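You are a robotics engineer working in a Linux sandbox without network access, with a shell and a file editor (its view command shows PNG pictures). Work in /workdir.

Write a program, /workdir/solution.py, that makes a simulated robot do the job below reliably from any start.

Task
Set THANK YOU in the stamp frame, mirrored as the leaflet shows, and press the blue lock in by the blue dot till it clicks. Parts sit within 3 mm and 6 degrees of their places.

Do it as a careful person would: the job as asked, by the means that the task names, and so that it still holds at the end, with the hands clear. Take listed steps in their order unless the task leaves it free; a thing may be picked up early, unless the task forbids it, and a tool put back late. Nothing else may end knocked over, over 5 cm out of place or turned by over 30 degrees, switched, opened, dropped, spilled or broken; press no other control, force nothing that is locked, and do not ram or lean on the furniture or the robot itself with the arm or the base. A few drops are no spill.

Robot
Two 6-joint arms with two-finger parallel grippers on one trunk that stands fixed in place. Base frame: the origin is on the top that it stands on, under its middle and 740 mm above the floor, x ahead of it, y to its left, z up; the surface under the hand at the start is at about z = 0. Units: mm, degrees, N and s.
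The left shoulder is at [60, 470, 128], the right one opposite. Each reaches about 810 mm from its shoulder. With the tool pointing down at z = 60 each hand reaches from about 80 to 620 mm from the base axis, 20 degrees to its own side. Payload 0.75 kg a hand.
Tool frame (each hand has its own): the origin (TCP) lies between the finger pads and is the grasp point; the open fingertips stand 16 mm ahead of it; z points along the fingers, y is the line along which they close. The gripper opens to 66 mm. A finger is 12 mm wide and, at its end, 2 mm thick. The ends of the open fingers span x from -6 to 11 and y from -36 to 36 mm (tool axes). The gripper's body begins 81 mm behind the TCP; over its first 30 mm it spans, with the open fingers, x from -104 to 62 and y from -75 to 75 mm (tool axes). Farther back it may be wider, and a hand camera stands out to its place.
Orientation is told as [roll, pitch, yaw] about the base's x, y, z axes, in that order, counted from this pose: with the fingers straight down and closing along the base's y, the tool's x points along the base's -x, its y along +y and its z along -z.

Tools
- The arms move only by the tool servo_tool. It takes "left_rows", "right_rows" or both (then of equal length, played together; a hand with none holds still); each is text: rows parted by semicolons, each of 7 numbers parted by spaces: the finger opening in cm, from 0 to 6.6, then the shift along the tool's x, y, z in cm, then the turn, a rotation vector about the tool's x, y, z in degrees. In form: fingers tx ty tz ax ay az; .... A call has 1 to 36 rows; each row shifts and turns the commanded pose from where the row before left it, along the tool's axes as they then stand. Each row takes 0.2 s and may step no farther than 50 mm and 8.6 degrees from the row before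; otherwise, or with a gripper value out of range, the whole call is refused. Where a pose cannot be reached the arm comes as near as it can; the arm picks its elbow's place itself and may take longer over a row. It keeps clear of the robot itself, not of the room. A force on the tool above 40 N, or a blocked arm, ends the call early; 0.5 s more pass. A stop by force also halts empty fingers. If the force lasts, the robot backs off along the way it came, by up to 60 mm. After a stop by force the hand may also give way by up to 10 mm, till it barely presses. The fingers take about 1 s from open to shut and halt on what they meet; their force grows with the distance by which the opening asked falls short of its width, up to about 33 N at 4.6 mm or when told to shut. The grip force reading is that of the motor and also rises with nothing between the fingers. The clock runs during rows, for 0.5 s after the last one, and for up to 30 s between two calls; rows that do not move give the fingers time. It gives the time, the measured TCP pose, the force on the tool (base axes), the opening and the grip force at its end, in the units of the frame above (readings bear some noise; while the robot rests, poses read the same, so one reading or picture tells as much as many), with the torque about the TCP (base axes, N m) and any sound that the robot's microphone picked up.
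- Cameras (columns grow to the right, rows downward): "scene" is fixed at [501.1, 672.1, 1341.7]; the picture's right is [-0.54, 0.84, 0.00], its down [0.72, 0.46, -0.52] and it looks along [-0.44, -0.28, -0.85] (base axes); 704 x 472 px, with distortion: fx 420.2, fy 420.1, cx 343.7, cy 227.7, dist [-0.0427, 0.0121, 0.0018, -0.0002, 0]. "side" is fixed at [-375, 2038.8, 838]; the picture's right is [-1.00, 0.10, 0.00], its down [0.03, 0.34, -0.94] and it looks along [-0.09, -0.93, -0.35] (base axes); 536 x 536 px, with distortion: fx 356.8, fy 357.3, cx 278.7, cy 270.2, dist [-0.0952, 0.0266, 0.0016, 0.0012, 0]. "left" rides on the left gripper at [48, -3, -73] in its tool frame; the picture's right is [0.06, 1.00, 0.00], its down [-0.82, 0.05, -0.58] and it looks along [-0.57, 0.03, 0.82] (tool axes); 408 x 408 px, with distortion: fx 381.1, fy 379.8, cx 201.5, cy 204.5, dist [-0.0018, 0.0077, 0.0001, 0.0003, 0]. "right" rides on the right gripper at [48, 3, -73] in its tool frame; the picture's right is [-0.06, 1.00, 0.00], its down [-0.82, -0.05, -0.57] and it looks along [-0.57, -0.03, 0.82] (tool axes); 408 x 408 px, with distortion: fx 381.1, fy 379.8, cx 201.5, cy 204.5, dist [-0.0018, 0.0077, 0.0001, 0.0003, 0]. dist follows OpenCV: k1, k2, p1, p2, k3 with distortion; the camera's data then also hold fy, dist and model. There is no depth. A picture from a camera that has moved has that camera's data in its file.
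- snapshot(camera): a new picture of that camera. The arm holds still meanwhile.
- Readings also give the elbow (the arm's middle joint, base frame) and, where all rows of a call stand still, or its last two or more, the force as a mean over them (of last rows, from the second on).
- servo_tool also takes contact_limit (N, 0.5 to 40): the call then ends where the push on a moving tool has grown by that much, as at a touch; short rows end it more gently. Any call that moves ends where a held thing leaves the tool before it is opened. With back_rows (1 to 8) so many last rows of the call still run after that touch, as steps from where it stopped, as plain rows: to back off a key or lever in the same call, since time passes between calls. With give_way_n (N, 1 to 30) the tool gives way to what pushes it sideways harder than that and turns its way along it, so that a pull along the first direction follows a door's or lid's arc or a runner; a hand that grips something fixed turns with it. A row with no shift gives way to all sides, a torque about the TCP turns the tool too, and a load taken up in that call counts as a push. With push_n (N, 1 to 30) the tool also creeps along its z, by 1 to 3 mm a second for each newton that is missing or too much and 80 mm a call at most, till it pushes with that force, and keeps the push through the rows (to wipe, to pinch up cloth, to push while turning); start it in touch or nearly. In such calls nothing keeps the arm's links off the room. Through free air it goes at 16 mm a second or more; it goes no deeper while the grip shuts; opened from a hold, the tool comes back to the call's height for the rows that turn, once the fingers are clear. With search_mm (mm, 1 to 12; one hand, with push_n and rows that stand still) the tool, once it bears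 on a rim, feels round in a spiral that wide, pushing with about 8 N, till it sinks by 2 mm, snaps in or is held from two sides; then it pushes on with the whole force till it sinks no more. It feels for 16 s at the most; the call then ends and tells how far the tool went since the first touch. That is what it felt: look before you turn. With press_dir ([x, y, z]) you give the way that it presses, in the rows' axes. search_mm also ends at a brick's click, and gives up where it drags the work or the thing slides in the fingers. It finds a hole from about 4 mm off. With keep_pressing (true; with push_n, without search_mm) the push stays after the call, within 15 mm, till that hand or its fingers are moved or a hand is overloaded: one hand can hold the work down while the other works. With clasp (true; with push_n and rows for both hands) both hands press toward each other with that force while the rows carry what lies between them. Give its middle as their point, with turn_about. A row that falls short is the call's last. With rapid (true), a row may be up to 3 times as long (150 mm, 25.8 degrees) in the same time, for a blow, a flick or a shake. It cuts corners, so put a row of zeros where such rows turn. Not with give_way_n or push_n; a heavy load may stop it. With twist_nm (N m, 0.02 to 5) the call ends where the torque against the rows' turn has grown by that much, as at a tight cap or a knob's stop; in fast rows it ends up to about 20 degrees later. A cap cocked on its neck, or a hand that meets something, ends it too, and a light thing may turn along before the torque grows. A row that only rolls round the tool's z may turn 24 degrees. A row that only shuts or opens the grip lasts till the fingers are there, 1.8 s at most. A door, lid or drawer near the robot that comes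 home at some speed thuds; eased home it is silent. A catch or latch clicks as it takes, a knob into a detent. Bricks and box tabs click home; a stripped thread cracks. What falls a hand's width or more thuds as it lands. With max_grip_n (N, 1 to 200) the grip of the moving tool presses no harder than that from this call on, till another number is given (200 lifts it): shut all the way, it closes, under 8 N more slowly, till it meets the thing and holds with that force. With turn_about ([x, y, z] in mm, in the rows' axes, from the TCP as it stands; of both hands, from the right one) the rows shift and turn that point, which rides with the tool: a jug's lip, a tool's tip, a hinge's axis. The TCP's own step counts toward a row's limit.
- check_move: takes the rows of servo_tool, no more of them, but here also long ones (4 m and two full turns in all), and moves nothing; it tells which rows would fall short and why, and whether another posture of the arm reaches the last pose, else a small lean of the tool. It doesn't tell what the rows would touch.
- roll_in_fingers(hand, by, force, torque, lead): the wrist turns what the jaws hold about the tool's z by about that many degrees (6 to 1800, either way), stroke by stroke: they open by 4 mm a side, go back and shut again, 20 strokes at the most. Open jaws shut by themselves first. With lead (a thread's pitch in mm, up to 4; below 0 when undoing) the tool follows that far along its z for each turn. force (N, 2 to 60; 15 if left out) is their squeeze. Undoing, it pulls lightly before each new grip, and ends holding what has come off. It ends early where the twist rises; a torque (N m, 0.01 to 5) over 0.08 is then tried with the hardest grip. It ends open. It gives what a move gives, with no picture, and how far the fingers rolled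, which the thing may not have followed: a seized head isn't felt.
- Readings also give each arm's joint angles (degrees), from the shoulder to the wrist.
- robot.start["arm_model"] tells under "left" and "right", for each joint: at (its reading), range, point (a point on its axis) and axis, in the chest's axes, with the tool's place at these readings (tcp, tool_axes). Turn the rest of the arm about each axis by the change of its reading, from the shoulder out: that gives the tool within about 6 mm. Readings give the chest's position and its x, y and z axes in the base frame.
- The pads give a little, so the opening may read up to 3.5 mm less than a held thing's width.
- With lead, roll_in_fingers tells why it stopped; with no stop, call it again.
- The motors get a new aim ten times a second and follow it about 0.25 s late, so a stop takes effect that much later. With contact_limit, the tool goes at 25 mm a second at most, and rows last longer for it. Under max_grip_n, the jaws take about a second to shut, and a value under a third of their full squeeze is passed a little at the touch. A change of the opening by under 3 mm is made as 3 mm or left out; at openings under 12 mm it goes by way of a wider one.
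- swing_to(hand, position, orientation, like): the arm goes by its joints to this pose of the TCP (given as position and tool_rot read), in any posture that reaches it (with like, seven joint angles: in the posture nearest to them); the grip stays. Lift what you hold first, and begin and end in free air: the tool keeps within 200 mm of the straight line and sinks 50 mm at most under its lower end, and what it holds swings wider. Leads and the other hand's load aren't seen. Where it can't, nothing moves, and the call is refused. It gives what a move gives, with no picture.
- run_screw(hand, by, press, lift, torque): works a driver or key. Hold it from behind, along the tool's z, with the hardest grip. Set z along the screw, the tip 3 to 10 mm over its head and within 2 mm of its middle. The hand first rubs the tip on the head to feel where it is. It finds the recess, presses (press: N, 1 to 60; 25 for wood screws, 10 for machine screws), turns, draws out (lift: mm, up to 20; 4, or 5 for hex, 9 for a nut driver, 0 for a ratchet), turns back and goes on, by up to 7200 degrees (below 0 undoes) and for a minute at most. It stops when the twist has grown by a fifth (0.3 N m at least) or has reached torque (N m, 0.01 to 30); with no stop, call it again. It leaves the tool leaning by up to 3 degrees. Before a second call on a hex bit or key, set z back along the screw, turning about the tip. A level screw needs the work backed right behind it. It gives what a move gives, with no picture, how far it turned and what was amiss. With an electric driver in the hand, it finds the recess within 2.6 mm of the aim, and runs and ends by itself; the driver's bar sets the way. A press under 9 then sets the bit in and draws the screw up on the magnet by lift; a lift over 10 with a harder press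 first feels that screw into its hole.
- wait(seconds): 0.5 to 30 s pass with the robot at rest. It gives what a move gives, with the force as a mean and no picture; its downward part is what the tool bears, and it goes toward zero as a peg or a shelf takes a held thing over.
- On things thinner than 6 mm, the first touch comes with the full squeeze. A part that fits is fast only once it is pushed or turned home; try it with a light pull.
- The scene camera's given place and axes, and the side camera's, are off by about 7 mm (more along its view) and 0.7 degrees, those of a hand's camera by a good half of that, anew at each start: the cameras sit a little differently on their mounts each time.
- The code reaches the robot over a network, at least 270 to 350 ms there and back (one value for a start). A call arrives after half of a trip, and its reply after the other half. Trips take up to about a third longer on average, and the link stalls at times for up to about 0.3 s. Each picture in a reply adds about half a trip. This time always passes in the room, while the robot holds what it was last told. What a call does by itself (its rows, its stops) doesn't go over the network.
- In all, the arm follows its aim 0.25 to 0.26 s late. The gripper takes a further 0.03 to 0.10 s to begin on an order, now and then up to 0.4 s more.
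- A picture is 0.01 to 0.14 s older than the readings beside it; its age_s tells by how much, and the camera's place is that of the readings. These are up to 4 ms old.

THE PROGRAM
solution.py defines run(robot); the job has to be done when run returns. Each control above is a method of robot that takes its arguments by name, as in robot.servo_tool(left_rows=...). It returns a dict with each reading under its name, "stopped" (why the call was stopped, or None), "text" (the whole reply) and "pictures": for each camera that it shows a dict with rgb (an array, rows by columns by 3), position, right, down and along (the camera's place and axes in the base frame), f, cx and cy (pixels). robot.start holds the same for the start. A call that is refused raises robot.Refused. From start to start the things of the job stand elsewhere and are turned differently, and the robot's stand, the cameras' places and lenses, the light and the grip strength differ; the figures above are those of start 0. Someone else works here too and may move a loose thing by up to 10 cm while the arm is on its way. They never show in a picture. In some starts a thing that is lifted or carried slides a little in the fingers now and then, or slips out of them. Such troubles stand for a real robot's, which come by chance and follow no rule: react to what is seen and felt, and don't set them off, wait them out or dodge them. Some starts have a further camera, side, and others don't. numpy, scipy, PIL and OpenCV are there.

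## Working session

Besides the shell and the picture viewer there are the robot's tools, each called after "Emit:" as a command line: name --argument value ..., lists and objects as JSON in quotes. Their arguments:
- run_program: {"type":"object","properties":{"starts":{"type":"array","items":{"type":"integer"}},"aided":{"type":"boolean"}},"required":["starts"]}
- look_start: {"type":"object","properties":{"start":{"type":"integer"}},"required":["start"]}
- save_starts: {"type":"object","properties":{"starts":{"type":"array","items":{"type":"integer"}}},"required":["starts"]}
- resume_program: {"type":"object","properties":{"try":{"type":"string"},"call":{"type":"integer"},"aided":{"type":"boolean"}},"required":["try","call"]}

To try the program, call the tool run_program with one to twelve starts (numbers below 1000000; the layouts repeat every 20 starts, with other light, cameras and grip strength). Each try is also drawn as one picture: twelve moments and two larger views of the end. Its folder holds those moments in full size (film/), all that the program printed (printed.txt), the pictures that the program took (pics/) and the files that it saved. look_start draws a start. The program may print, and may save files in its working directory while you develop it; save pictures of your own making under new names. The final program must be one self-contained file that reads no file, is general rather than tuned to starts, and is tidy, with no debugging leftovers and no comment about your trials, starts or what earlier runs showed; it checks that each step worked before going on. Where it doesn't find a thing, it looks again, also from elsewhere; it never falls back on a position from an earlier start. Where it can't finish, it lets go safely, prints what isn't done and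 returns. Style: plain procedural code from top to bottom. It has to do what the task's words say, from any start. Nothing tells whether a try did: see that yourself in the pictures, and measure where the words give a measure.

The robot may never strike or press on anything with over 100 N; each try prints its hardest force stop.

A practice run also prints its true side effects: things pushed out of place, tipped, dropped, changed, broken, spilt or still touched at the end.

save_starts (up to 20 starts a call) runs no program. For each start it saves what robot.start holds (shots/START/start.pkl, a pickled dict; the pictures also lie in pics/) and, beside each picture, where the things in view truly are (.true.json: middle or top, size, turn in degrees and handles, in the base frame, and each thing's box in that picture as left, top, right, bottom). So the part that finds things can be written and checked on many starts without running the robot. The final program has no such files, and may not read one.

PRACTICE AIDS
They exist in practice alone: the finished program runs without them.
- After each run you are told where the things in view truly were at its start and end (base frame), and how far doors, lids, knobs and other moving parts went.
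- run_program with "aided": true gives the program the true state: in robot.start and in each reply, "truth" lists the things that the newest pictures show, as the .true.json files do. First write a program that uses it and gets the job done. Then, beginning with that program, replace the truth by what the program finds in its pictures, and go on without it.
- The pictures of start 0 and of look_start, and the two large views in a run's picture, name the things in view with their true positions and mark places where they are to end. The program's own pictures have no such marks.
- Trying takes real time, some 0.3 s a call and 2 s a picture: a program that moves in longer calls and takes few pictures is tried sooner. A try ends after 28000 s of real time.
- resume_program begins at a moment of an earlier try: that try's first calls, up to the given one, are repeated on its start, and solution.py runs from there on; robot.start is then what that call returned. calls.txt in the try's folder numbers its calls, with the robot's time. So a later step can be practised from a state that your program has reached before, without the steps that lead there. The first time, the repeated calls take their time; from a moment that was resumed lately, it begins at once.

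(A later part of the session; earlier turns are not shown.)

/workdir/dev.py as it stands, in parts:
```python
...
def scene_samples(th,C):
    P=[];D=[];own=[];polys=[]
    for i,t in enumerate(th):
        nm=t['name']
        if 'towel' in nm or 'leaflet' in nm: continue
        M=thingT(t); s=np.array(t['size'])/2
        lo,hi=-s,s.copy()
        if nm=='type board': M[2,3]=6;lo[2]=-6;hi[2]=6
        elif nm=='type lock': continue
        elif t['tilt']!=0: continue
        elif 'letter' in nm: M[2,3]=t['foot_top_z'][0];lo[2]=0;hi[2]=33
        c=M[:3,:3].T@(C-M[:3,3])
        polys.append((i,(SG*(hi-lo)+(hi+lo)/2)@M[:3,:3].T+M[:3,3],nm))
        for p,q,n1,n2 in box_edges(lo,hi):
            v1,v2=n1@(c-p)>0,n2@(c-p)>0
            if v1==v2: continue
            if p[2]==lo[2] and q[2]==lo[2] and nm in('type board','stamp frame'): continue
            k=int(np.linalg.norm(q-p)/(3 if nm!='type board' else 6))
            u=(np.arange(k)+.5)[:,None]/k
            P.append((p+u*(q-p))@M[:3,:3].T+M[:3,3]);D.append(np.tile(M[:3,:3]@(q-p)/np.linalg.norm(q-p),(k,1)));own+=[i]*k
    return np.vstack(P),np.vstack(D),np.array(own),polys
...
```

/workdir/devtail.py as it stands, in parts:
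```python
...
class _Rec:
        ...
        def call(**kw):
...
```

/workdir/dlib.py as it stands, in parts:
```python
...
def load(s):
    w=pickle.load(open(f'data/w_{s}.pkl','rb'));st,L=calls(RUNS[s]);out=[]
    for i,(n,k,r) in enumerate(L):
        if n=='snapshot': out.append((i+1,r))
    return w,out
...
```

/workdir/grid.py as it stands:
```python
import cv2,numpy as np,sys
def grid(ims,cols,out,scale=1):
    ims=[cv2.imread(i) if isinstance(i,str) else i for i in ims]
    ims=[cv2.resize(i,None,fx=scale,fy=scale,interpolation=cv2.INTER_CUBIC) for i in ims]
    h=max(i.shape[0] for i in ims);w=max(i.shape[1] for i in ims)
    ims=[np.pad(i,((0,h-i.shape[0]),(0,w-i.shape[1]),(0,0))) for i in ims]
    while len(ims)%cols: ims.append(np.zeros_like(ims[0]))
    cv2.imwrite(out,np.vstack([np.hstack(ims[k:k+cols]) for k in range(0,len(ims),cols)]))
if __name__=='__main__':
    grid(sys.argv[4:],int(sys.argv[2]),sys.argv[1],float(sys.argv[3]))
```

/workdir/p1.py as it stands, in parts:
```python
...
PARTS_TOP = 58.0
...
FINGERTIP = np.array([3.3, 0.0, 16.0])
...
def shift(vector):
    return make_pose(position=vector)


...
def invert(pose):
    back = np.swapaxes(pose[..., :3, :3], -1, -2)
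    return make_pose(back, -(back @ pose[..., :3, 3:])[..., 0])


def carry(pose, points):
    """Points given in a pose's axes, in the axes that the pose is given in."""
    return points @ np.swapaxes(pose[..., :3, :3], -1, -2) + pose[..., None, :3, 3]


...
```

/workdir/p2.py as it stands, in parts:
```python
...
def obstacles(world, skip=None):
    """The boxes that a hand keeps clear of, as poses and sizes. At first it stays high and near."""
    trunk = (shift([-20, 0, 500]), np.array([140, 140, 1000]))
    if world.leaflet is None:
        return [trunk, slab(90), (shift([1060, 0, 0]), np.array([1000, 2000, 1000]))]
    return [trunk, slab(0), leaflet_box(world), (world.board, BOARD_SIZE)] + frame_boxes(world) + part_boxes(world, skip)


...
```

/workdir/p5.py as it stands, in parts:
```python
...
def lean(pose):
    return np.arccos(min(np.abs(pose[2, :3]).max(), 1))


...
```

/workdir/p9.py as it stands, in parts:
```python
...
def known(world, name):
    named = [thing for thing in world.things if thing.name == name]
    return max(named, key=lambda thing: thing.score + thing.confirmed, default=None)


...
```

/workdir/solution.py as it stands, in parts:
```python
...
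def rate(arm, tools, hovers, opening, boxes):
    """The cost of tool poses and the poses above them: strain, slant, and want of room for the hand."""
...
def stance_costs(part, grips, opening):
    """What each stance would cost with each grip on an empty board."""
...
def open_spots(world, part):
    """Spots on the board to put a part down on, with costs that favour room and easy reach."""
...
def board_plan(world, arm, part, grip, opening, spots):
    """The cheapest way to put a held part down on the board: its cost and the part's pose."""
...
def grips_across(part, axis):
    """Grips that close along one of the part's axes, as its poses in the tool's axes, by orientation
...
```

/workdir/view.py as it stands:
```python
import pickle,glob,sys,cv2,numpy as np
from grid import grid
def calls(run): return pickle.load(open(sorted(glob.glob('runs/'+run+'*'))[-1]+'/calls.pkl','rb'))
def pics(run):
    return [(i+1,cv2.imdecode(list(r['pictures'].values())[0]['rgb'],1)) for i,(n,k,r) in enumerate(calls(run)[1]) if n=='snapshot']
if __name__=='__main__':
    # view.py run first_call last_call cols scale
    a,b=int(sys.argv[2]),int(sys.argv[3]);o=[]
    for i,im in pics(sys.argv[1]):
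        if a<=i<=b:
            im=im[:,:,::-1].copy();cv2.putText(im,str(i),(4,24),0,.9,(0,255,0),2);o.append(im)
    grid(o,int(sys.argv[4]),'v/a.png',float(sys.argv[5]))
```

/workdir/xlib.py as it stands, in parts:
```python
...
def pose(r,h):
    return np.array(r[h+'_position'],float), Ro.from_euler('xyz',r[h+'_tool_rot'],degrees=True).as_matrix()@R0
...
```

```bash
cd /workdir && cat > tr.py <<'E'
# tr.py RUN name-part call... : truth at calls
import sys
from view import calls
L=calls(sys.argv[1])[1]
ids=[]
for a in sys.argv[3:]:
    if '-' in a: lo,hi=map(int,a.split('-'));ids+=[i+1 for i,l in enumerate(L) if l[0]=='snapshot' and lo<=i+1<=hi]
    else: ids.append(int(a))
for i in ids:
    t=L[i-1][2].get('truth');t=t['things'] if isinstance(t,dict) else t
    print(i,'; '.join('%s %s y%s t%s z%s'%(x['name'].replace('letter ','').replace(' block',''),x['centre'],x['yaw'],x['tilt'],x.get('foot_top_z')) for x in t or [] if any(k in x['name'] for k in sys.argv[2].split(','))))
E
python tr.py 014_start49 'lock,' 325 | tr ';' '\n'; python tr.py 014_start49 'type lock,u block,frame' 297-345 366-386; python tr.py 014_start45 'type lock,u block,frame' 388-455
```

```text
297 u [278.0, 98.0, 41.0] y-90.0 t0 z[24.0, 59.0]; type lock [424.0, -50.0, 20.0] y-97.0 t90 z[12.0, 28.0]; stamp frame [280.0, 24.0, 25.0] y-89.0 t0 z[12.0, 38.0]
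299 u [278.0, 98.0, 41.0] y-90.0 t0 z[24.0, 59.0]; type lock [424.0, -50.0, 20.0] y-97.0 t90 z[12.0, 28.0]; stamp frame [280.0, 24.0, 25.0] y-89.0 t0 z[12.0, 38.0]
301 u [278.0, 98.0, 41.0] y-90.0 t0 z[24.0, 59.0]; type lock [424.0, -50.0, 20.0] y-97.0 t90 z[12.0, 28.0]; stamp frame [280.0, 24.0, 25.0] y-89.0 t0 z[12.0, 38.0]
305 u [278.0, 98.0, 41.0] y-90.0 t0 z[24.0, 59.0]; type lock [427.0, -52.0, 75.0] y176.0 t90 z[67.0, 83.0]; stamp frame [280.0, 24.0, 25.0] y-89.0 t0 z[12.0, 38.0]
307 u [278.0, 98.0, 41.0] y-90.0 t0 z[24.0, 59.0]; type lock [426.0, 268.0, 82.0] y39.0 t4 z[67.0, 97.0]; stamp frame [280.0, 24.0, 25.0] y-89.0 t0 z[12.0, 38.0]
312 u [278.0, 98.0, 41.0] y-90.0 t0 z[24.0, 59.0]; type lock [425.0, 269.0, 27.0] y40.0 t0 z[12.0, 41.0]; stamp frame [280.0, 24.0, 25.0] y-89.0 t0 z[12.0, 38.0]
314 u [278.0, 98.0, 41.0] y-90.0 t0 z[24.0, 59.0]; type lock [425.0, 269.0, 27.0] y40.0 t0 z[12.0, 41.0]; stamp frame [280.0, 24.0, 25.0] y-89.0 t0 z[12.0, 38.0]
316 u [278.0, 98.0, 41.0] y-90.0 t0 z[24.0, 59.0]; type lock [425.0, 269.0, 27.0] y40.0 t0 z[12.0, 41.0]; stamp frame [280.0, 24.0, 25.0] y-89.0 t0 z[12.0, 38.0]
320 u [278.0, 98.0, 41.0] y-90.0 t0 z[24.0, 59.0]; type lock [426.0, 268.0, 87.0] y40.0 t0 z[73.0, 102.0]; stamp frame [280.0, 24.0, 25.0] y-89.0 t0 z[12.0, 38.0]
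322 u [278.0, 98.0, 41.0] y-90.0 t0 z[24.0, 59.0]; type lock [276.0, 118.0, 81.0] y91.0 t2 z[67.0, 96.0]; stamp frame [280.0, 24.0, 25.0] y-89.0 t0 z[12.0, 38.0]
325 u [278.0, 98.0, 41.0] y-90.0 t0 z[24.0, 59.0]; type lock [278.0, 122.0, 54.0] y91.0 t1 z[39.0, 69.0]; stamp frame [280.0, 24.0, 25.0] y-89.0 t0 z[12.0, 38.0]
332 u [280.0, 96.0, 41.0] y-89.0 t0 z[24.0, 59.0]; type lock [278.0, 123.0, 54.0] y91.0 t0 z[39.0, 69.0]; stamp frame [281.0, 24.0, 25.0] y-90.0 t0 z[12.0, 38.0]
336 u [280.0, 96.0, 41.0] y-89.0 t0 z[24.0, 59.0]; type lock [281.0, 121.0, 58.0] y91.0 t1 z[44.0, 73.0]; stamp frame [281.0, 24.0, 25.0] y-90.0 t0 z[12.0, 38.0]
342 u [281.0, 96.0, 41.0] y-90.0 t0 z[24.0, 59.0]; type lock [281.0, 122.0, 59.0] y91.0 t0 z[44.0, 74.0]; stamp frame [281.0, 23.0, 25.0] y-90.0 t0 z[12.0, 38.0]
366 u [281.0, 105.0, 34.0] y60.0 t91 z[24.0, 45.0]; type lock [282.0, 122.0, 59.0] y90.0 t2 z[44.0, 74.0]; stamp frame [281.0, 23.0, 25.0] y-90.0 t0 z[12.0, 38.0]
371 u [281.0, 103.0, 35.0] y62.0 t90 z[24.0, 45.0]; type lock [280.0, 123.0, 60.0] y90.0 t2 z[45.0, 75.0]; stamp frame [281.0, 23.0, 25.0] y-90.0 t0 z[12.0, 38.0]
373 u [281.0, 103.0, 35.0] y55.0 t90 z[24.0, 45.0]; type lock [281.0, 123.0, 60.0] y90.0 t3 z[44.0, 75.0]; stamp frame [281.0, 23.0, 25.0] y-90.0 t0 z[12.0, 38.0]
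378 u [281.0, 103.0, 35.0] y148.0 t90 z[24.0, 45.0]; type lock [281.0, 124.0, 61.0] y90.0 t3 z[45.0, 76.0]; stamp frame [281.0, 23.0, 25.0] y-90.0 t0 z[12.0, 38.0]
381 u [281.0, 104.0, 35.0] y88.0 t90 z[24.0, 45.0]; type lock [281.0, 124.0, 59.0] y90.0 t3 z[44.0, 74.0]; stamp frame [281.0, 23.0, 25.0] y-90.0 t0 z[12.0, 38.0]
386 u [281.0, 103.0, 35.0] y103.0 t90 z[24.0, 45.0]; type lock [286.0, 102.0, 89.0] y90.0 t1 z[75.0, 104.0]; stamp frame [281.0, 23.0, 25.0] y-90.0 t0 z[12.0, 38.0]
388 u [279.0, 84.0, 41.0] y-89.0 t0 z[24.0, 59.0]; stamp frame [280.0, 12.0, 25.0] y-89.0 t0 z[12.0, 38.0]
391 u [279.0, 84.0, 41.0] y-89.0 t0 z[24.0, 59.0]; type lock [435.0, -23.0, 20.0] y119.0 t90 z[12.0, 28.0]; stamp frame [280.0, 12.0, 25.0] y-89.0 t0 z[12.0, 38.0]
393 u [279.0, 84.0, 41.0] y-89.0 t0 z[24.0, 59.0]; type lock [435.0, -23.0, 20.0] y119.0 t90 z[12.0, 28.0]; stamp frame [280.0, 12.0, 25.0] y-89.0 t0 z[12.0, 38.0]
397 u [279.0, 84.0, 41.0] y-89.0 t0 z[24.0, 59.0]; type lock [438.0, -23.0, 77.0] y-176.0 t90 z[68.0, 85.0]; stamp frame [280.0, 12.0, 25.0] y-89.0 t0 z[12.0, 38.0]
399 u [279.0, 84.0, 41.0] y-89.0 t0 z[24.0, 59.0]; type lock [463.0, 116.0, 80.0] y-100.0 t1 z[65.0, 94.0]; stamp frame [280.0, 12.0, 25.0] y-89.0 t0 z[12.0, 38.0]
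406 u [279.0, 84.0, 41.0] y-89.0 t0 z[24.0, 59.0]; type lock [465.0, 116.0, 27.0] y-101.0 t0 z[12.0, 41.0]; stamp frame [280.0, 12.0, 25.0] y-89.0 t0 z[12.0, 38.0]
409 u [279.0, 84.0, 41.0] y-89.0 t0 z[24.0, 59.0]; type lock [465.0, 116.0, 27.0] y-101.0 t0 z[12.0, 41.0]; stamp frame [280.0, 12.0, 25.0] y-89.0 t0 z[12.0, 38.0]
411 u [279.0, 84.0, 41.0] y-89.0 t0 z[24.0, 59.0]; type lock [465.0, 116.0, 27.0] y-101.0 t0 z[12.0, 41.0]; stamp frame [280.0, 12.0, 25.0] y-89.0 t0 z[12.0, 38.0]
416 u [279.0, 84.0, 41.0] y-89.0 t0 z[24.0, 59.0]; type lock [462.0, 118.0, 86.0] y-101.0 t0 z[72.0, 101.0]; stamp frame [280.0, 12.0, 25.0] y-89.0 t0 z[12.0, 38.0]
418 u [279.0, 84.0, 41.0] y-89.0 t0 z[24.0, 59.0]; type lock [276.0, 107.0, 88.0] y91.0 t2 z[73.0, 103.0]; stamp frame [280.0, 12.0, 25.0] y-89.0 t0 z[12.0, 38.0]
420 u [279.0, 84.0, 41.0] y-89.0 t0 z[24.0, 59.0]; type lock [278.0, 110.0, 60.0] y91.0 t2 z[46.0, 75.0]; stamp frame [280.0, 12.0, 25.0] y-89.0 t0 z[12.0, 38.0]
425 u [279.0, 84.0, 41.0] y-89.0 t0 z[24.0, 59.0]; type lock [276.0, 109.0, 57.0] y91.0 t0 z[42.0, 71.0]; stamp frame [280.0, 12.0, 25.0] y-89.0 t0 z[12.0, 38.0]
428 u [279.0, 84.0, 41.0] y-89.0 t0 z[24.0, 59.0]; type lock [278.0, 111.0, 58.0] y91.0 t1 z[44.0, 73.0]; stamp frame [280.0, 12.0, 25.0] y-89.0 t0 z[12.0, 38.0]
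433 u [278.0, 85.0, 41.0] y-88.0 t0 z[24.0, 59.0]; type lock [277.0, 104.0, 40.0] y91.0 t0 z[25.0, 54.0]; stamp frame [280.0, 12.0, 25.0] y-88.0 t0 z[12.0, 38.0]
435 u [278.0, 85.0, 41.0] y-88.0 t0 z[24.0, 59.0]; type lock [277.0, 104.0, 40.0] y91.0 t0 z[25.0, 54.0]; stamp frame [280.0, 12.0, 25.0] y-88.0 t0 z[12.0, 38.0]
452 u [279.0, 84.0, 41.0] y-89.0 t0 z[24.0, 59.0]; type lock [279.0, 104.0, 39.0] y91.0 t0 z[24.0, 53.0]; stamp frame [281.0, 11.0, 25.0] y-89.0 t0 z[12.0, 38.0]
454 u [279.0, 84.0, 41.0] y-89.0 t0 z[24.0, 59.0]; type lock [279.0, 104.0, 39.0] y91.0 t0 z[24.0, 53.0]; stamp frame [281.0, 11.0, 25.0] y-89.0 t0 z[12.0, 38.0]Traceback (most recent call last):
  File "/workdir/tr.py", line 11, in <module>
    print(i,'; '.join('%s %s y%s t%s z%s'%(x['name'].replace('letter ','').replace(' block',''),x['centre'],x['yaw'],x['tilt'],x.get('foot_top_z')) for x in t or [] if any(k in x['name'] for k in sys.argv[2].split(','))))
            ~~~~~~~~~^^^^^^^^^^^^^^^^^^^^^^^^^^^^^^^^^^^^^^^^^^^^^^^^^^^^^^^^^^^^^^^^^^^^^^^^^^^^^^^^^^^^^^^^^^^^^^^^^^^^^^^^^^^^^^^^^^^^^^^^^^^^^^^^^^^^^^^^^^^^^^^^^^^^^^^^^^^^^^^^^^^^^^^^^^^^^^^^^^^^^^^^^^^^^^^^^^^^^^^
  File "/workdir/tr.py", line 11, in <genexpr>
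    print(i,'; '.join('%s %s y%s t%s z%s'%(x['name'].replace('letter ','').replace(' block',''),x['centre'],x['yaw'],x['tilt'],x.get('foot_top_z')) for x in t or [] if any(k in x['name'] for k in sys.argv[2].split(','))))
                                                                                                            ~^^^^^^^
KeyError: 'yaw'
```

```bash
cd /workdir && cut -c1-170 runs/014_start49/dbg.txt | awk '/WORK lock 9 /{f=1} /WORK lock 12 /{f=0} /WORK lock 20 /{f=1} /WORK lock 22 /{f=0} f' | grep -v LINE; python rep.py 014_start49 325 342 347 364 366 607 609 614 621 783 785 788
```

```text
[589] WORK lock 9 lock[429.4  82.7  23. ] ln39 s0.78 t=1200
[589]   grasp lock[429.4  82.7  23. ] ln39 s0.78 left ax1 tilt 6 c0.1 dinf s4.5 off [ 0. -2.]
[590]   travel left [-45.  47.  43.  -3.  95. -39.] err [ 0.9 -3.1  5.5 -1.7 -4.3  1.4] tcp [436.  82.  86.]
[591]   grasp lock[432.2  82.1  21.7] ln0 s0.74 left ax1 tilt 0 c-0.7 dinf s9.1 off [ 0. -2.]
[592]     glide [432.  82.  35.] miss [-1.3  0.8  1.2 -2.5  0.  -0. ] F [ 20. -20.  -0.]
[593]   grasp lock[432.6  82.2  20.9] ln0 s0.80 left ax1 tilt 0 c-0.7 dinf s9.1 off [ 0. -2.]
[594]     glide [433.  82.  19.] miss [-1.6 -0.3  2.3 -2.3 -0.1  0.1] F [-16.  16.  -1.]
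[595]     glide [433.  82.  19.] miss [-1.7 -1.2 -0.  -2.3 -0.2 -0.1] F [-16.  17.  -1.]
[596]     glide [433.  82.  19.] miss [-2.3 -2.  -0.6 -2.6 -0.1 -0.1] F [-16.  17.  -1.]
[597]     glide [433.  82.  19.] miss [-2.2 -1.8 -1.2 -2.4 -0.3 -0.1] F [-16.  17.  -2.]
[598]   fingers 0 -> 27.0
[599]     glide [431.  80.  75.] miss [-3.6  1.   1.3 -2.2 -0.8 -0.1] F [-2.  1. -9.]
[600]   grip 0.83 change [-0.7 -0.   0.4 -0.2 -0.4  0.3] at [-2.8 -0.  -2.8] w 27.0
[600]   PUT [410.  71.  20.] turns 0.9999999999999999
[601]     glide [407.  71.  25.] miss [-0.3  2.2  0.8 -2.5  0.  -0.2] F [ 3. -3.  6.]
[602]     glide [407.  71.  15.] miss [-0.8 -0.9  2.9 -2.4 -0.2 -0.2] F [-14.  19.  -0.]
[603]   fingers 41 -> 40.9
[604]     glide [405.  72.  71.] miss [ 2.2  5.2  2.5 -2.5 -0.5  0.5] F [-1.  1. -9.]
[605] WORK lock 10 lock[408.1  70.4  21.1] ln0 s0.80 t=1227
[605]   grasp lock[408.1  70.4  21.1] ln0 s0.80 left ax1 tilt 0 c-0.7 dinf s9.1 off [ 0. -2.]
[606]   travel left [-49.  38.  59.   0.  82. -45.] err [ 0.8 -2.6  4.2 -1.8 -3.8  1.2] tcp [406.  72.  88.]
[607]   grasp lock[408.1  70.4  21.1] ln0 s0.78 left ax1 tilt 0 c-0.7 dinf s9.1 off [ 0. -2.]
[608]     glide [408.  70.  34.] miss [-1.5 -1.   3.5 -2.8 -0.5 -0.1] F [-13.  15.  -1.]
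[609]   grasp lock[408.4  70.3  20.9] ln0 s0.83 left ax1 tilt 0 c-0.7 dinf s9.1 off [ 0. -2.]
[610]     glide [408.  70.  19.] miss [-2.3 -0.5  2.2 -2.5 -0.  -0.1] F [-14.  18.  -1.]
[611]     glide [408.  70.  19.] miss [-2.  -1.2  0.7 -2.4 -0.1 -0.2] F [-14.  18.  -1.]
[612]     glide [408.  70.  19.] miss [-2.4 -1.3 -0.2 -2.4 -0.3 -0.3] F [-13.  16.  -0.]
[613]     glide [408.  70.  19.] miss [-2.3 -0.8  0.  -2.3 -0.3 -0.3] F [-14.  16.  -2.]
[614]   fingers 0 -> 27.0
[615]     glide [406.  69.  77.] miss [-3.   2.1  1.6 -2.4 -0.7 -0.1] F [-0.  1. -9.]
[616]   grip 0.83 change [-0.3  0.   0.1 -0.2  2.8  0.3] at [-2.6  0.  -1.8] w 27.0
[616]   PUT [410.  71.  20.] turns 0.9999999999999999
[617]     glide [407.  71.  26.] miss [-2.7  0.6 -0.2 -2.3  0.2 -0.3] F [-2.  2.  5.]
[618]     glide [407.  71.  16.] miss [-2.1 -2.   3.9 -3.  -0.2 -0.3] F [-15.  17.  -0.]
[619]   fingers 41 -> 40.9
[620]     glide [402.  72.  71.] miss [-2.9  1.2  2.3 -2.3 -0.5 -0.5] F [-2. -0. -8.]
[621] WORK lock 11 lock[407.6  69.4  20.8] ln0 s0.84 t=1253
[621]   grasp lock[407.6  69.4  20.8] ln0 s0.84 left ax1 tilt 0 c-0.7 dinf s9.1 off [ 0. -2.]
[622]   travel left [-49.  38.  59.   0.  82. -44.] err [ 1.  -2.8  4.4 -1.5 -4.   1. ] tcp [408.  73.  88.]
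[623]   grasp lock[407.2  69.5  21.4] ln0 s0.77 left ax1 tilt 0 c-0.7 dinf s9.1 off [ 0. -2.]
[624]     glide [407.  69.  34.] miss [ 0.8 -1.7  5.2 -3.1 -0.7 -0.1] F [-10.  13.   1.]
[625]   grasp lock[407.4  69.4  21. ] ln0 s0.81 left ax1 tilt 0 c-0.7 dinf s9.1 off [ 0. -2.]
[626]     glide [407.  69.  19.] miss [-2.6 -0.9  2.6 -2.5 -0.1 -0.4] F [-13.  16.  -1.]
[627]     glide [407.  69.  19.] miss [-2.6  0.1 -0.  -2.4 -0.1 -0.5] F [-13.  17.  -2.]
[628]     glide [407.  69.  19.] miss [-3.  -1.1  0.2 -2.5 -0.4 -0.5] F [-14.  18.  -2.]
[629]     glide [407.  69.  19.] miss [-3.9 -2.2  1.4 -2.4 -0.  -0.6] F [-15.  18.  -1.]
[630]   fingers 0 -> 27.0
[631]     glide [404.  67.  78.] miss [-4.7  1.5  3.3 -2.6 -0.7 -0.2] F [ -3.   2. -10.]
[632]   grip 0.83 change [ 0.   0.1  0.5 -0.2  2.8  0.2] at [-3.8  0.1 -0.2] w 27.0
[633]   travel left [-50.  44.  48.   2.  86. -45.] err [ 0.6 -3.3  5.3 -1.8 -4.   0.9] tcp [422.  52.  95.]
[634]   grip 0.83 change [-0.  -0.   0.1 -0.1  0.4  0.1] at [-3.8  0.1 -0.1] w 27.0
[634]   PUT [430.  51.  20.] turns 0.9999999999999999
[635]     glide [426.  51.  28.] miss [-3.4  0.   2.2 -2.6  0.1 -0.4] F [ 2. -1.  6.]
[636]     glide [426.  51.  18.] miss [-3.2 -1.3  3.8 -2.7 -0.  -0.4] F [-14.  16.  -1.]
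[637]   fingers 41 -> 40.9
[638]     glide [420.  52.  71.] miss [-3.6  0.3  3.4 -2.3 -0.6  0.1] F [-1.  1. -9.]
[781] WORK lock 20 lock[292.5 206.1  25.8] ln0 s0.62 t=1544
[781]   grasp lock[292.5 206.1  25.8] ln0 s0.62 left ax1 tilt 0 c-0.8 d0.6 s4.0 off [0. 4.]
[782]   travel left [-50.   5. 112.   0.  63.  96.] err [ 1.1 -1.3  2.8 -1.3 -3.9  2.2] tcp [287. 207.  81.]
[783]   grasp lock[292.6 206.6  26.3] ln0 s0.56 left ax1 tilt 0 c-0.8 d0.6 s4.0 off [0. 4.]
[784]     glide [293. 207.  46.] miss [ 5.2 -4.1 -0.2 -3.4 -1.  -0.3] F [-1.  4.  4.]
[785]   grasp lock[292.7 206.3  26. ] ln0 s0.54 left ax1 tilt 0 c-0.8 d0.6 s4.0 off [0. 4.]
[786]     glide [293. 206.  30.] miss [ 7.2 -5.6 13.1 -4.3 -2.3 -0.7] F [-8. 14. 21.]
[787]     glide [299. 203.  72.] miss [ 3.4  3.9 -1.8 -2.5 -1.   0. ] F [ -1.  -1. -11.]
[788] WORK lock 21 lock[294.8 203.8  26.4] ln0 s0.57 t=1556
[788]   grasp lock[294.8 203.8  26.4] ln0 s0.57 left ax1 tilt 0 c-0.7 d0.6 s4.0 off [0. 4.]
[789]   travel left [-50.   5. 112.   0.  63.  96.] err [ 1.4 -1.4  2.7 -1.7 -3.7  2.7] tcp [290. 205.  83.]
[790]   grasp lock[295.2 203.8  26.3] ln0 s0.57 left ax1 tilt 0 c-0.8 d0.6 s4.0 off [0. 4.]
[791]     glide [295. 204.  46.] miss [ 4.8 -3.9  0.1 -3.1 -1.2 -0.4] F [-2.  5.  3.]
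[792]   grasp lock[295.  203.8  26.6] ln0 s0.56 left ax1 tilt 0 c-0.8 d0.6 s4.0 off [0. 4.]
[793]     glide [295. 204.  31.] miss [ 6.7 -6.3 12.3 -4.3 -1.8 -0.7] F [-7.  8. 23.]
[794]     glide [301. 200.  72.] miss [ 3.4  4.6 -2.  -2.6 -1.1  0.3] F [ -1.  -0. -10.]Traceback (most recent call last):
  File "/workdir/rep.py", line 27, in <module>
    w,v,r=state(sys.argv[1],i);rerun(w,v);o.append(picture(w,v,i))
          ~~~~~^^^^^^^^^^^^^^^
  File "/workdir/rep.py", line 6, in state
    S,L=CACHE[d];w=pickle.loads(S[i-1]);r=L[i-1][2];h,p=shot(r);arm=w.arms[h=='right'];v=make_view(arm,p,arm.width);read_colours(v);v.rgb=p['rgb'];return w,v,r
                                ~^^^^^
KeyError: 613
```

View /workdir/v/a.png

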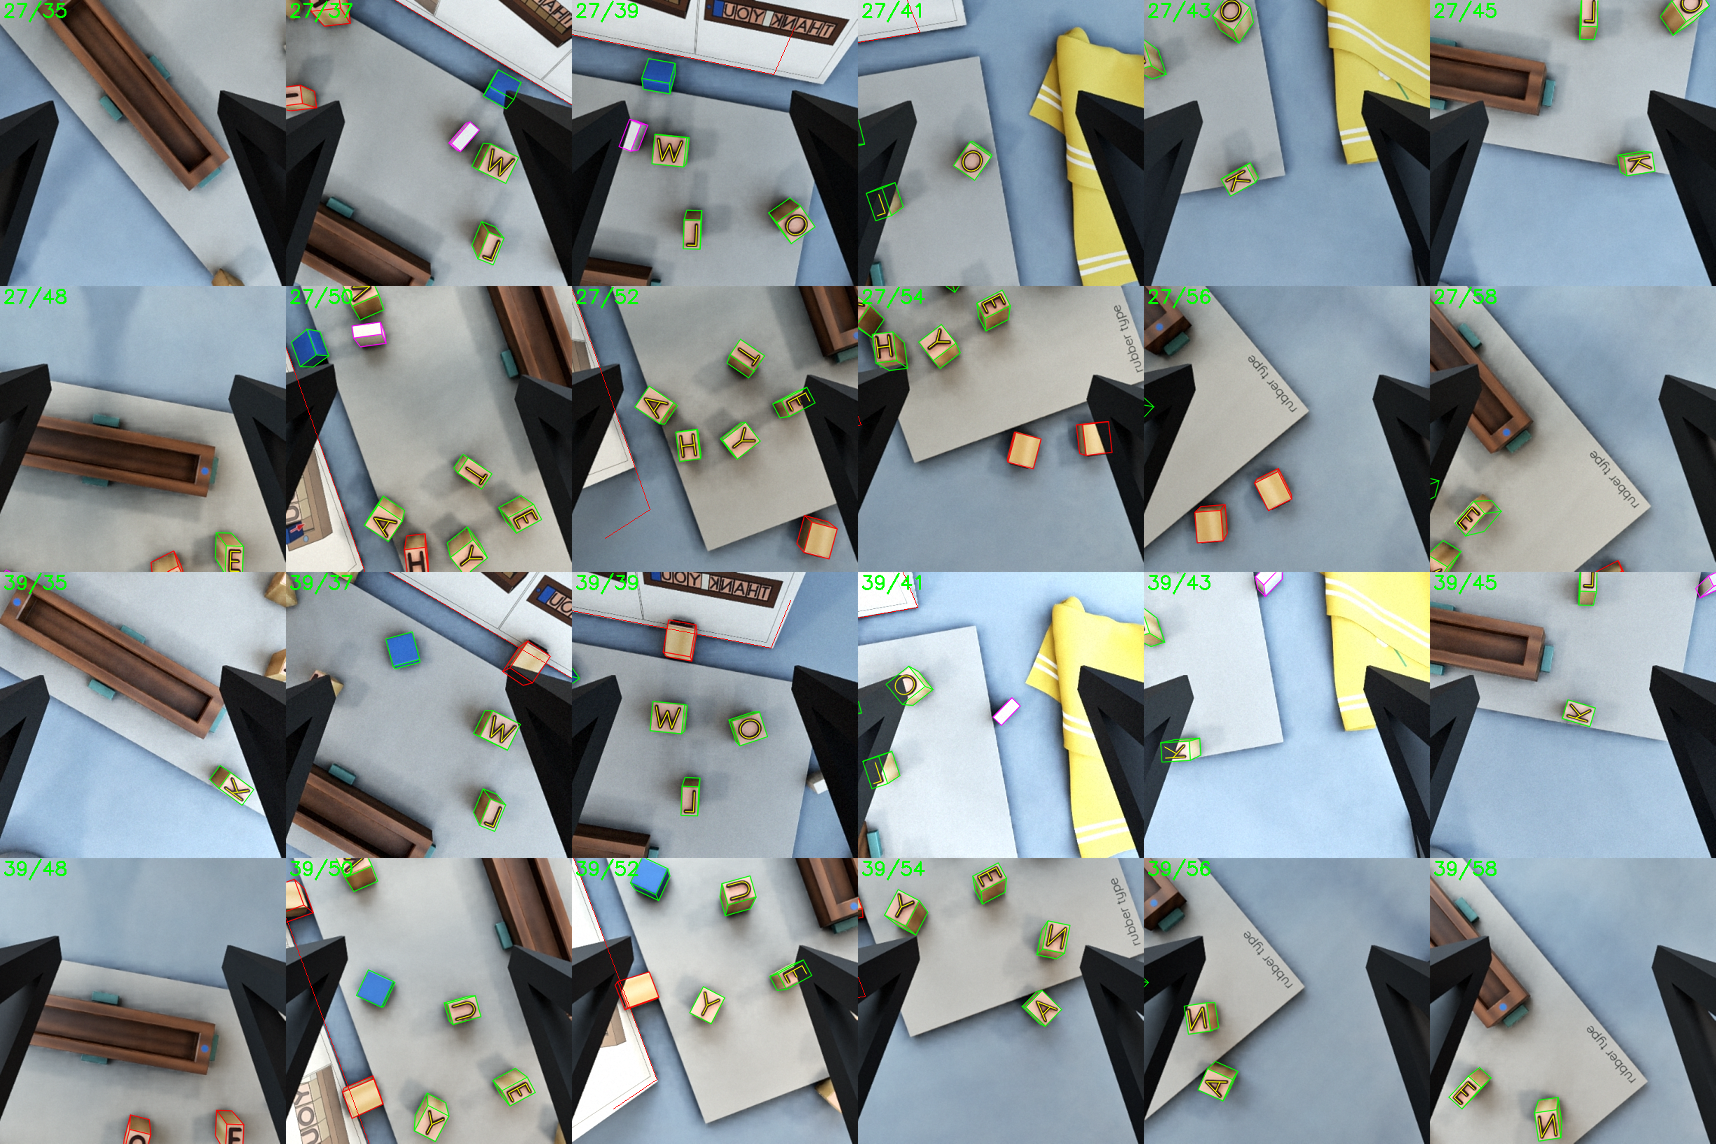

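```bash
cd /workdir && grep "travel\|swing\|servo_tool" runs/014_start49/dbg.txt | cut -c1-150 | awk -F'[][]' '$2>300' | head -40; cat > t11.py <<'E'
from rep import *
S=pickle.load(open(sorted(glob.glob('runs/'+sys.argv[1]+'*'))[-1]+'/states.pkl','rb'));w=pickle.loads(S[int(sys.argv[2])])
for t in w.things: print(t.name,t.pose[:3,3].round(0),'%.2f'%t.score,t.confirmed,'lean %.0f'%np.degrees(lean(t.pose)))
p=known(w,sys.argv[3]);print(p.pose.round(2));w.whim=np.zeros(400);spots=open_spots(w,p)
for arm in w.arms:
  for axis in range(3):
    op=p.size[axis]+13;grips,costs=grips_across(p,axis);good=np.isfinite(costs)
    if not good.any(): continue
    tools=p.pose@invert(grips[good]);back=np.maximum((PARTS_TOP+12-carry(tools,FINGERTIP[None])[:,0,2])/-tools[:,2,2],40);hov=tools@shift(-Z*back[:,None])
    costs[good]+=rate(arm,tools,hov,op,obstacles(w,p));good=np.isfinite(costs);st=np.full(costs.shape,np.inf)
    if good.any(): st[good]=stance_costs(p,grips[good],op).min(1)
    for row,k in enumerate((costs+st).argmin(1)):
        if np.isfinite(costs[row,k]+st[row,k]): print(arm.hand,axis,'tilt %.0f'%np.degrees(np.arccos(-(p.pose@invert(grips[row,k]))[2,2])),'%.1f %.1f'%(costs[row,k],st[row,k]),'%.1f'%board_plan(w,arm,p,grips[row,k],op,spots)[0])
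E
python t11.py 014_start49 605 lock
```

```text
[306]   travel left [-10.  39.  74. -42. 107. 137.] err [-0.2  0.3 -0.4  0.   0.2 -0.5] tcp [434. 274.  98.]
[313]   travel left [-29.  15.  97.  -0.  68. 115.] err [-0.3  0.1 -0.3 -0.   0.1 -0. ] tcp [423. 264.  88.]
[321]   travel left [-59.  16.  94.   1.  72.  34.] err [-0.3  0.4 -0.6  0.2  0.4 -0.2] tcp [277. 114.  99.]
[348]   travel left [-28.  24.  81.  -0.  75. -24.] err [-0.1  0.4 -0.7  0.3  0.7  0.1] tcp [472. 248. 101.]
[355]   travel left [-29.  24.  83.   0.  73. -24.] err [-0.2  0.1 -0.8 -0.1  0.6  0.1] tcp [468. 244.  90.]
[363]   travel left [-58.  15.  95.   0.  71.  36.] err [-0.1  0.1 -0.4  0.1  0.3  0.1] tcp [282. 116. 102.]
[387]   travel left [-53.  31.  71.  17.  67. -53.] err [-0.1  0.7 -1.1 -0.2  0.6  0.4] tcp [425.  67.  99.]
[394]   travel left [-53.  32.  71.  14.  67. -53.] err [-0.1  0.6 -1.  -0.1  0.6  0.3] tcp [417.  66.  86.]
[402]   travel left [-58.  15.  95.  -0.  70.  37.] err [ 0.1  0.1 -0.1 -0.4  0.   0.5] tcp [282. 117. 102.]
[429]   travel left [-51.  34.  66.  16.  68. -50.] err [-0.1  0.4 -0.8 -0.1  0.2  0.1] tcp [446.  67. 100.]
[437]   travel left [-51.  35.  66.  13.  69. -50.] err [-0.1  0.6 -1.2 -0.4  0.7  0.2] tcp [438.  64.  87.]
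[446]   travel left [-57.  14.  96.  -0.  70.  37.] err [-0.1  0.  -0.3 -0.2  0.2 -0.1] tcp [282. 118. 105.]
[460] servo_tool   ['left hand out of reach, approached as far as the arm can: row 3 (row 3: joint 5 at its end (1 is at the shoulder); short by 9.0 m
[462]   swing left err [ 0.   2.9 -0.1  0.1  0.   0.1]
[463]   travel left [-37.  40.  62. -34.  77.  96.] err [-0.   0.2 -0.4  0.2  0.1  0.1] tcp [432.  57.  94.]
[472]   travel left [-29.  41.  64. -38.  79. -76.] err [-0.   0.1 -0.7  0.2  0.3 -0.1] tcp [464. 106.  82.]
[480]   travel left [-10.  39.  74. -42. 107. 137.] err [-0.  -0.2  0.3  0.1 -0.1  0.2] tcp [433. 276.  98.]
[487]   travel left [-29.  15.  97.  -0.  68. 116.] err [ 0.1  1.1  0.1 -0.1 -0.2  0.2] tcp [421. 268.  79.]
[495]   travel left [-57.  14.  96.  -1.  69.  37.] err [ 0.1 -0.   0.1 -0.3  0.1  0.4] tcp [282. 119. 103.]
[508]   travel left [-47.  42.  50.   4.  85. -42.] err [ 0.1 -0.  -0.1 -0.4 -0.3  0.2] tcp [450.  68. 100.]
[515]   travel left [-46.  46.  45.   0.  89. -40.] err [-0.1  0.  -0.1 -0.1 -0.   0.1] tcp [448.  68.  87.]
[523]   travel left [-58.  15.  95.   0.  71.  37.] err [ 0.  -0.  -0.2 -0.1  0.2  0.1] tcp [283. 120. 103.]
[547]   travel left [-28.  16.  93.   2.  68. -24.] err [-0.1  0.5  0.2  0.1  0.2 -0.3] tcp [445. 270.  96.]
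[554]   travel left [-27.  19.  91.   0.  69. -22.] err [ 0.2  0.1 -0.4 -0.4  0.2  0.5] tcp [450. 269.  88.]
[562]   travel left [-58.  15.  94.   0.  71.  37.] err [ 0.1 -0.3  0.2 -0.3 -0.1 -0. ] tcp [283. 119. 103.]
[581]   travel left [-54.  26.  83.  28.  57. -62.] err [ 1.  -1.8  3.  -0.9 -3.6 -0.3] tcp [433.  94.  96.]
[590]   travel left [-45.  47.  43.  -3.  95. -39.] err [ 0.9 -3.1  5.5 -1.7 -4.3  1.4] tcp [436.  82.  86.]
[606]   travel left [-49.  38.  59.   0.  82. -45.] err [ 0.8 -2.6  4.2 -1.8 -3.8  1.2] tcp [406.  72.  88.]
[622]   travel left [-49.  38.  59.   0.  82. -44.] err [ 1.  -2.8  4.4 -1.5 -4.   1. ] tcp [408.  73.  88.]
[633]   travel left [-50.  44.  48.   2.  86. -45.] err [ 0.6 -3.3  5.3 -1.8 -4.   0.9] tcp [422.  52.  95.]
[640]   travel left [-49.  46.  45.   0.  89. -45.] err [ 0.9 -3.5  5.9 -1.5 -4.8  0.3] tcp [427.  53.  88.]
[658]   travel left [-51.  43.  51.   0.  86. -47.] err [ 0.9 -3.4  5.6 -1.  -4.7  0.3] tcp [408.  52.  89.]
[676]   travel left [-52.  47.  43.   0.  90. -48.] err [ 0.9 -4.1  7.  -1.  -5.3  1.2] tcp [407.  33.  88.]
[687]   travel left [-50.  43.  49.   2.  86. -46.] err [ 0.9 -2.7  4.6 -1.7 -3.9  1. ] tcp [424.  53.  95.]
[694]   travel left [-49.  47.  44.   0.  89. -45.] err [ 1.  -3.8  6.2 -1.3 -4.7  1.1] tcp [427.  53.  89.]
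[712]   travel left [-51.  42.  52.   0.  85. -46.] err [ 0.8 -3.1  5.1 -1.1 -4.2  0.8] tcp [408.  53.  88.]
[728]   travel left [-49.  46.  45.   0.  89. -44.] err [ 1.  -3.6  6.1 -1.2 -4.8  0.8] tcp [430.  56.  88.]
[746]   travel left [  0. -15. 105.   0.  90.   0.] err [ 4.2  0.   3.  -3.  -3.5  4.7] tcp [342. 480. 218.]
[747]   travel right [ 71.  46.  57. -47.  69.  88.] err [ 0.1  0.  -0.2  0.4  0.3  0.1] tcp [382.  42.  84.]
[755]   travel right [ 51.  49.  39.  14.  71. 151.] err [ 0.1  0.3 -0.7 -0.2  0.7  0.2] tcp [423.  55. 105.]
A [288. -28.  42.] 0.50 True lean 0
N [288.  -5.  41.] 0.50 True lean 0
T [289. -69.  43.] 0.46 True lean 0
H [289. -50.  42.] 0.55 True lean 0
W [442. -87.  28.] 0.71 False lean 0
Y [288.  51.  43.] 0.58 True lean 0
spacer [288.  33.  42.] 0.51 True lean 0
K [288.  17.  43.] 0.53 True lean 0
L [ 367. -128.   29.] 0.71 False lean 0
O [287.  74.  42.] 0.33 True lean 0
U [287.  97.  42.] 0.43 True lean 0
E [365. 177.  28.] 0.79 False lean 0
lock [408.  70.  21.] 0.80 False lean 0
[[  0.    -0.01   1.   408.07]
 [ -0.     1.     0.01  70.42]
 [ -1.    -0.     0.    21.1 ]
 [  0.     0.     0.     1.  ]]
left 1 tilt 15 0.6 9.3 9.3
left 1 tilt 7 0.3 9.2 9.2
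left 1 tilt 0 0.3 9.1 9.1
left 1 tilt 8 0.3 9.2 9.2
left 1 tilt 15 0.4 9.4 9.4
left 1 tilt 23 0.8 9.2 9.2
left 1 tilt 30 1.1 9.3 9.3
left 1 tilt 38 2.9 9.5 9.5
left 1 tilt 30 3.2 7.2 4.9
left 1 tilt 23 1.6 9.2 9.2
left 1 tilt 15 0.4 9.3 9.3
left 1 tilt 8 0.3 9.2 9.2
left 1 tilt 0 0.3 9.1 9.1
left 1 tilt 7 0.3 9.2 9.2
left 1 tilt 15 0.5 9.4 9.4
left 2 tilt 45 4.8 9.4 9.4
left 2 tilt 38 1.5 9.6 9.6
left 2 tilt 30 0.8 9.3 9.3
left 2 tilt 23 0.5 9.5 9.5
left 2 tilt 15 0.4 9.3 9.3
left 2 tilt 8 0.3 9.2 9.2
left 2 tilt 0 0.3 9.1 9.1
left 2 tilt 7 0.3 9.2 9.2
left 2 tilt 15 0.8 9.1 9.1
left 2 tilt 15 0.9 9.3 9.3
left 2 tilt 7 0.3 9.2 9.2
left 2 tilt 0 0.3 9.1 9.1
left 2 tilt 8 0.3 9.2 9.2
left 2 tilt 15 0.4 9.4 9.4
left 2 tilt 23 0.5 9.5 9.5
left 2 tilt 30 1.1 9.3 9.3
left 2 tilt 38 1.5 9.5 9.5
left 2 tilt 45 2.1 9.8 9.5
left 2 tilt 53 3.0 9.3 9.3
right 1 tilt 30 1.9 9.3 9.3
right 1 tilt 38 3.0 9.5 9.5
right 1 tilt 30 4.8 5.9 5.6
right 2 tilt 15 1.9 9.4 9.7
right 2 tilt 22 0.5 9.5 9.5
right 2 tilt 30 0.8 9.3 9.3
right 2 tilt 37 0.7 9.6 9.6
right 2 tilt 45 0.8 9.8 9.8
right 2 tilt 52 2.4 9.3 9.6
right 2 tilt 37 3.3 9.5 10.0
right 2 tilt 30 2.2 9.3 9.4
right 2 tilt 22 0.5 9.5 9.5
right 2 tilt 15 1.5 9.2 9.5
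```

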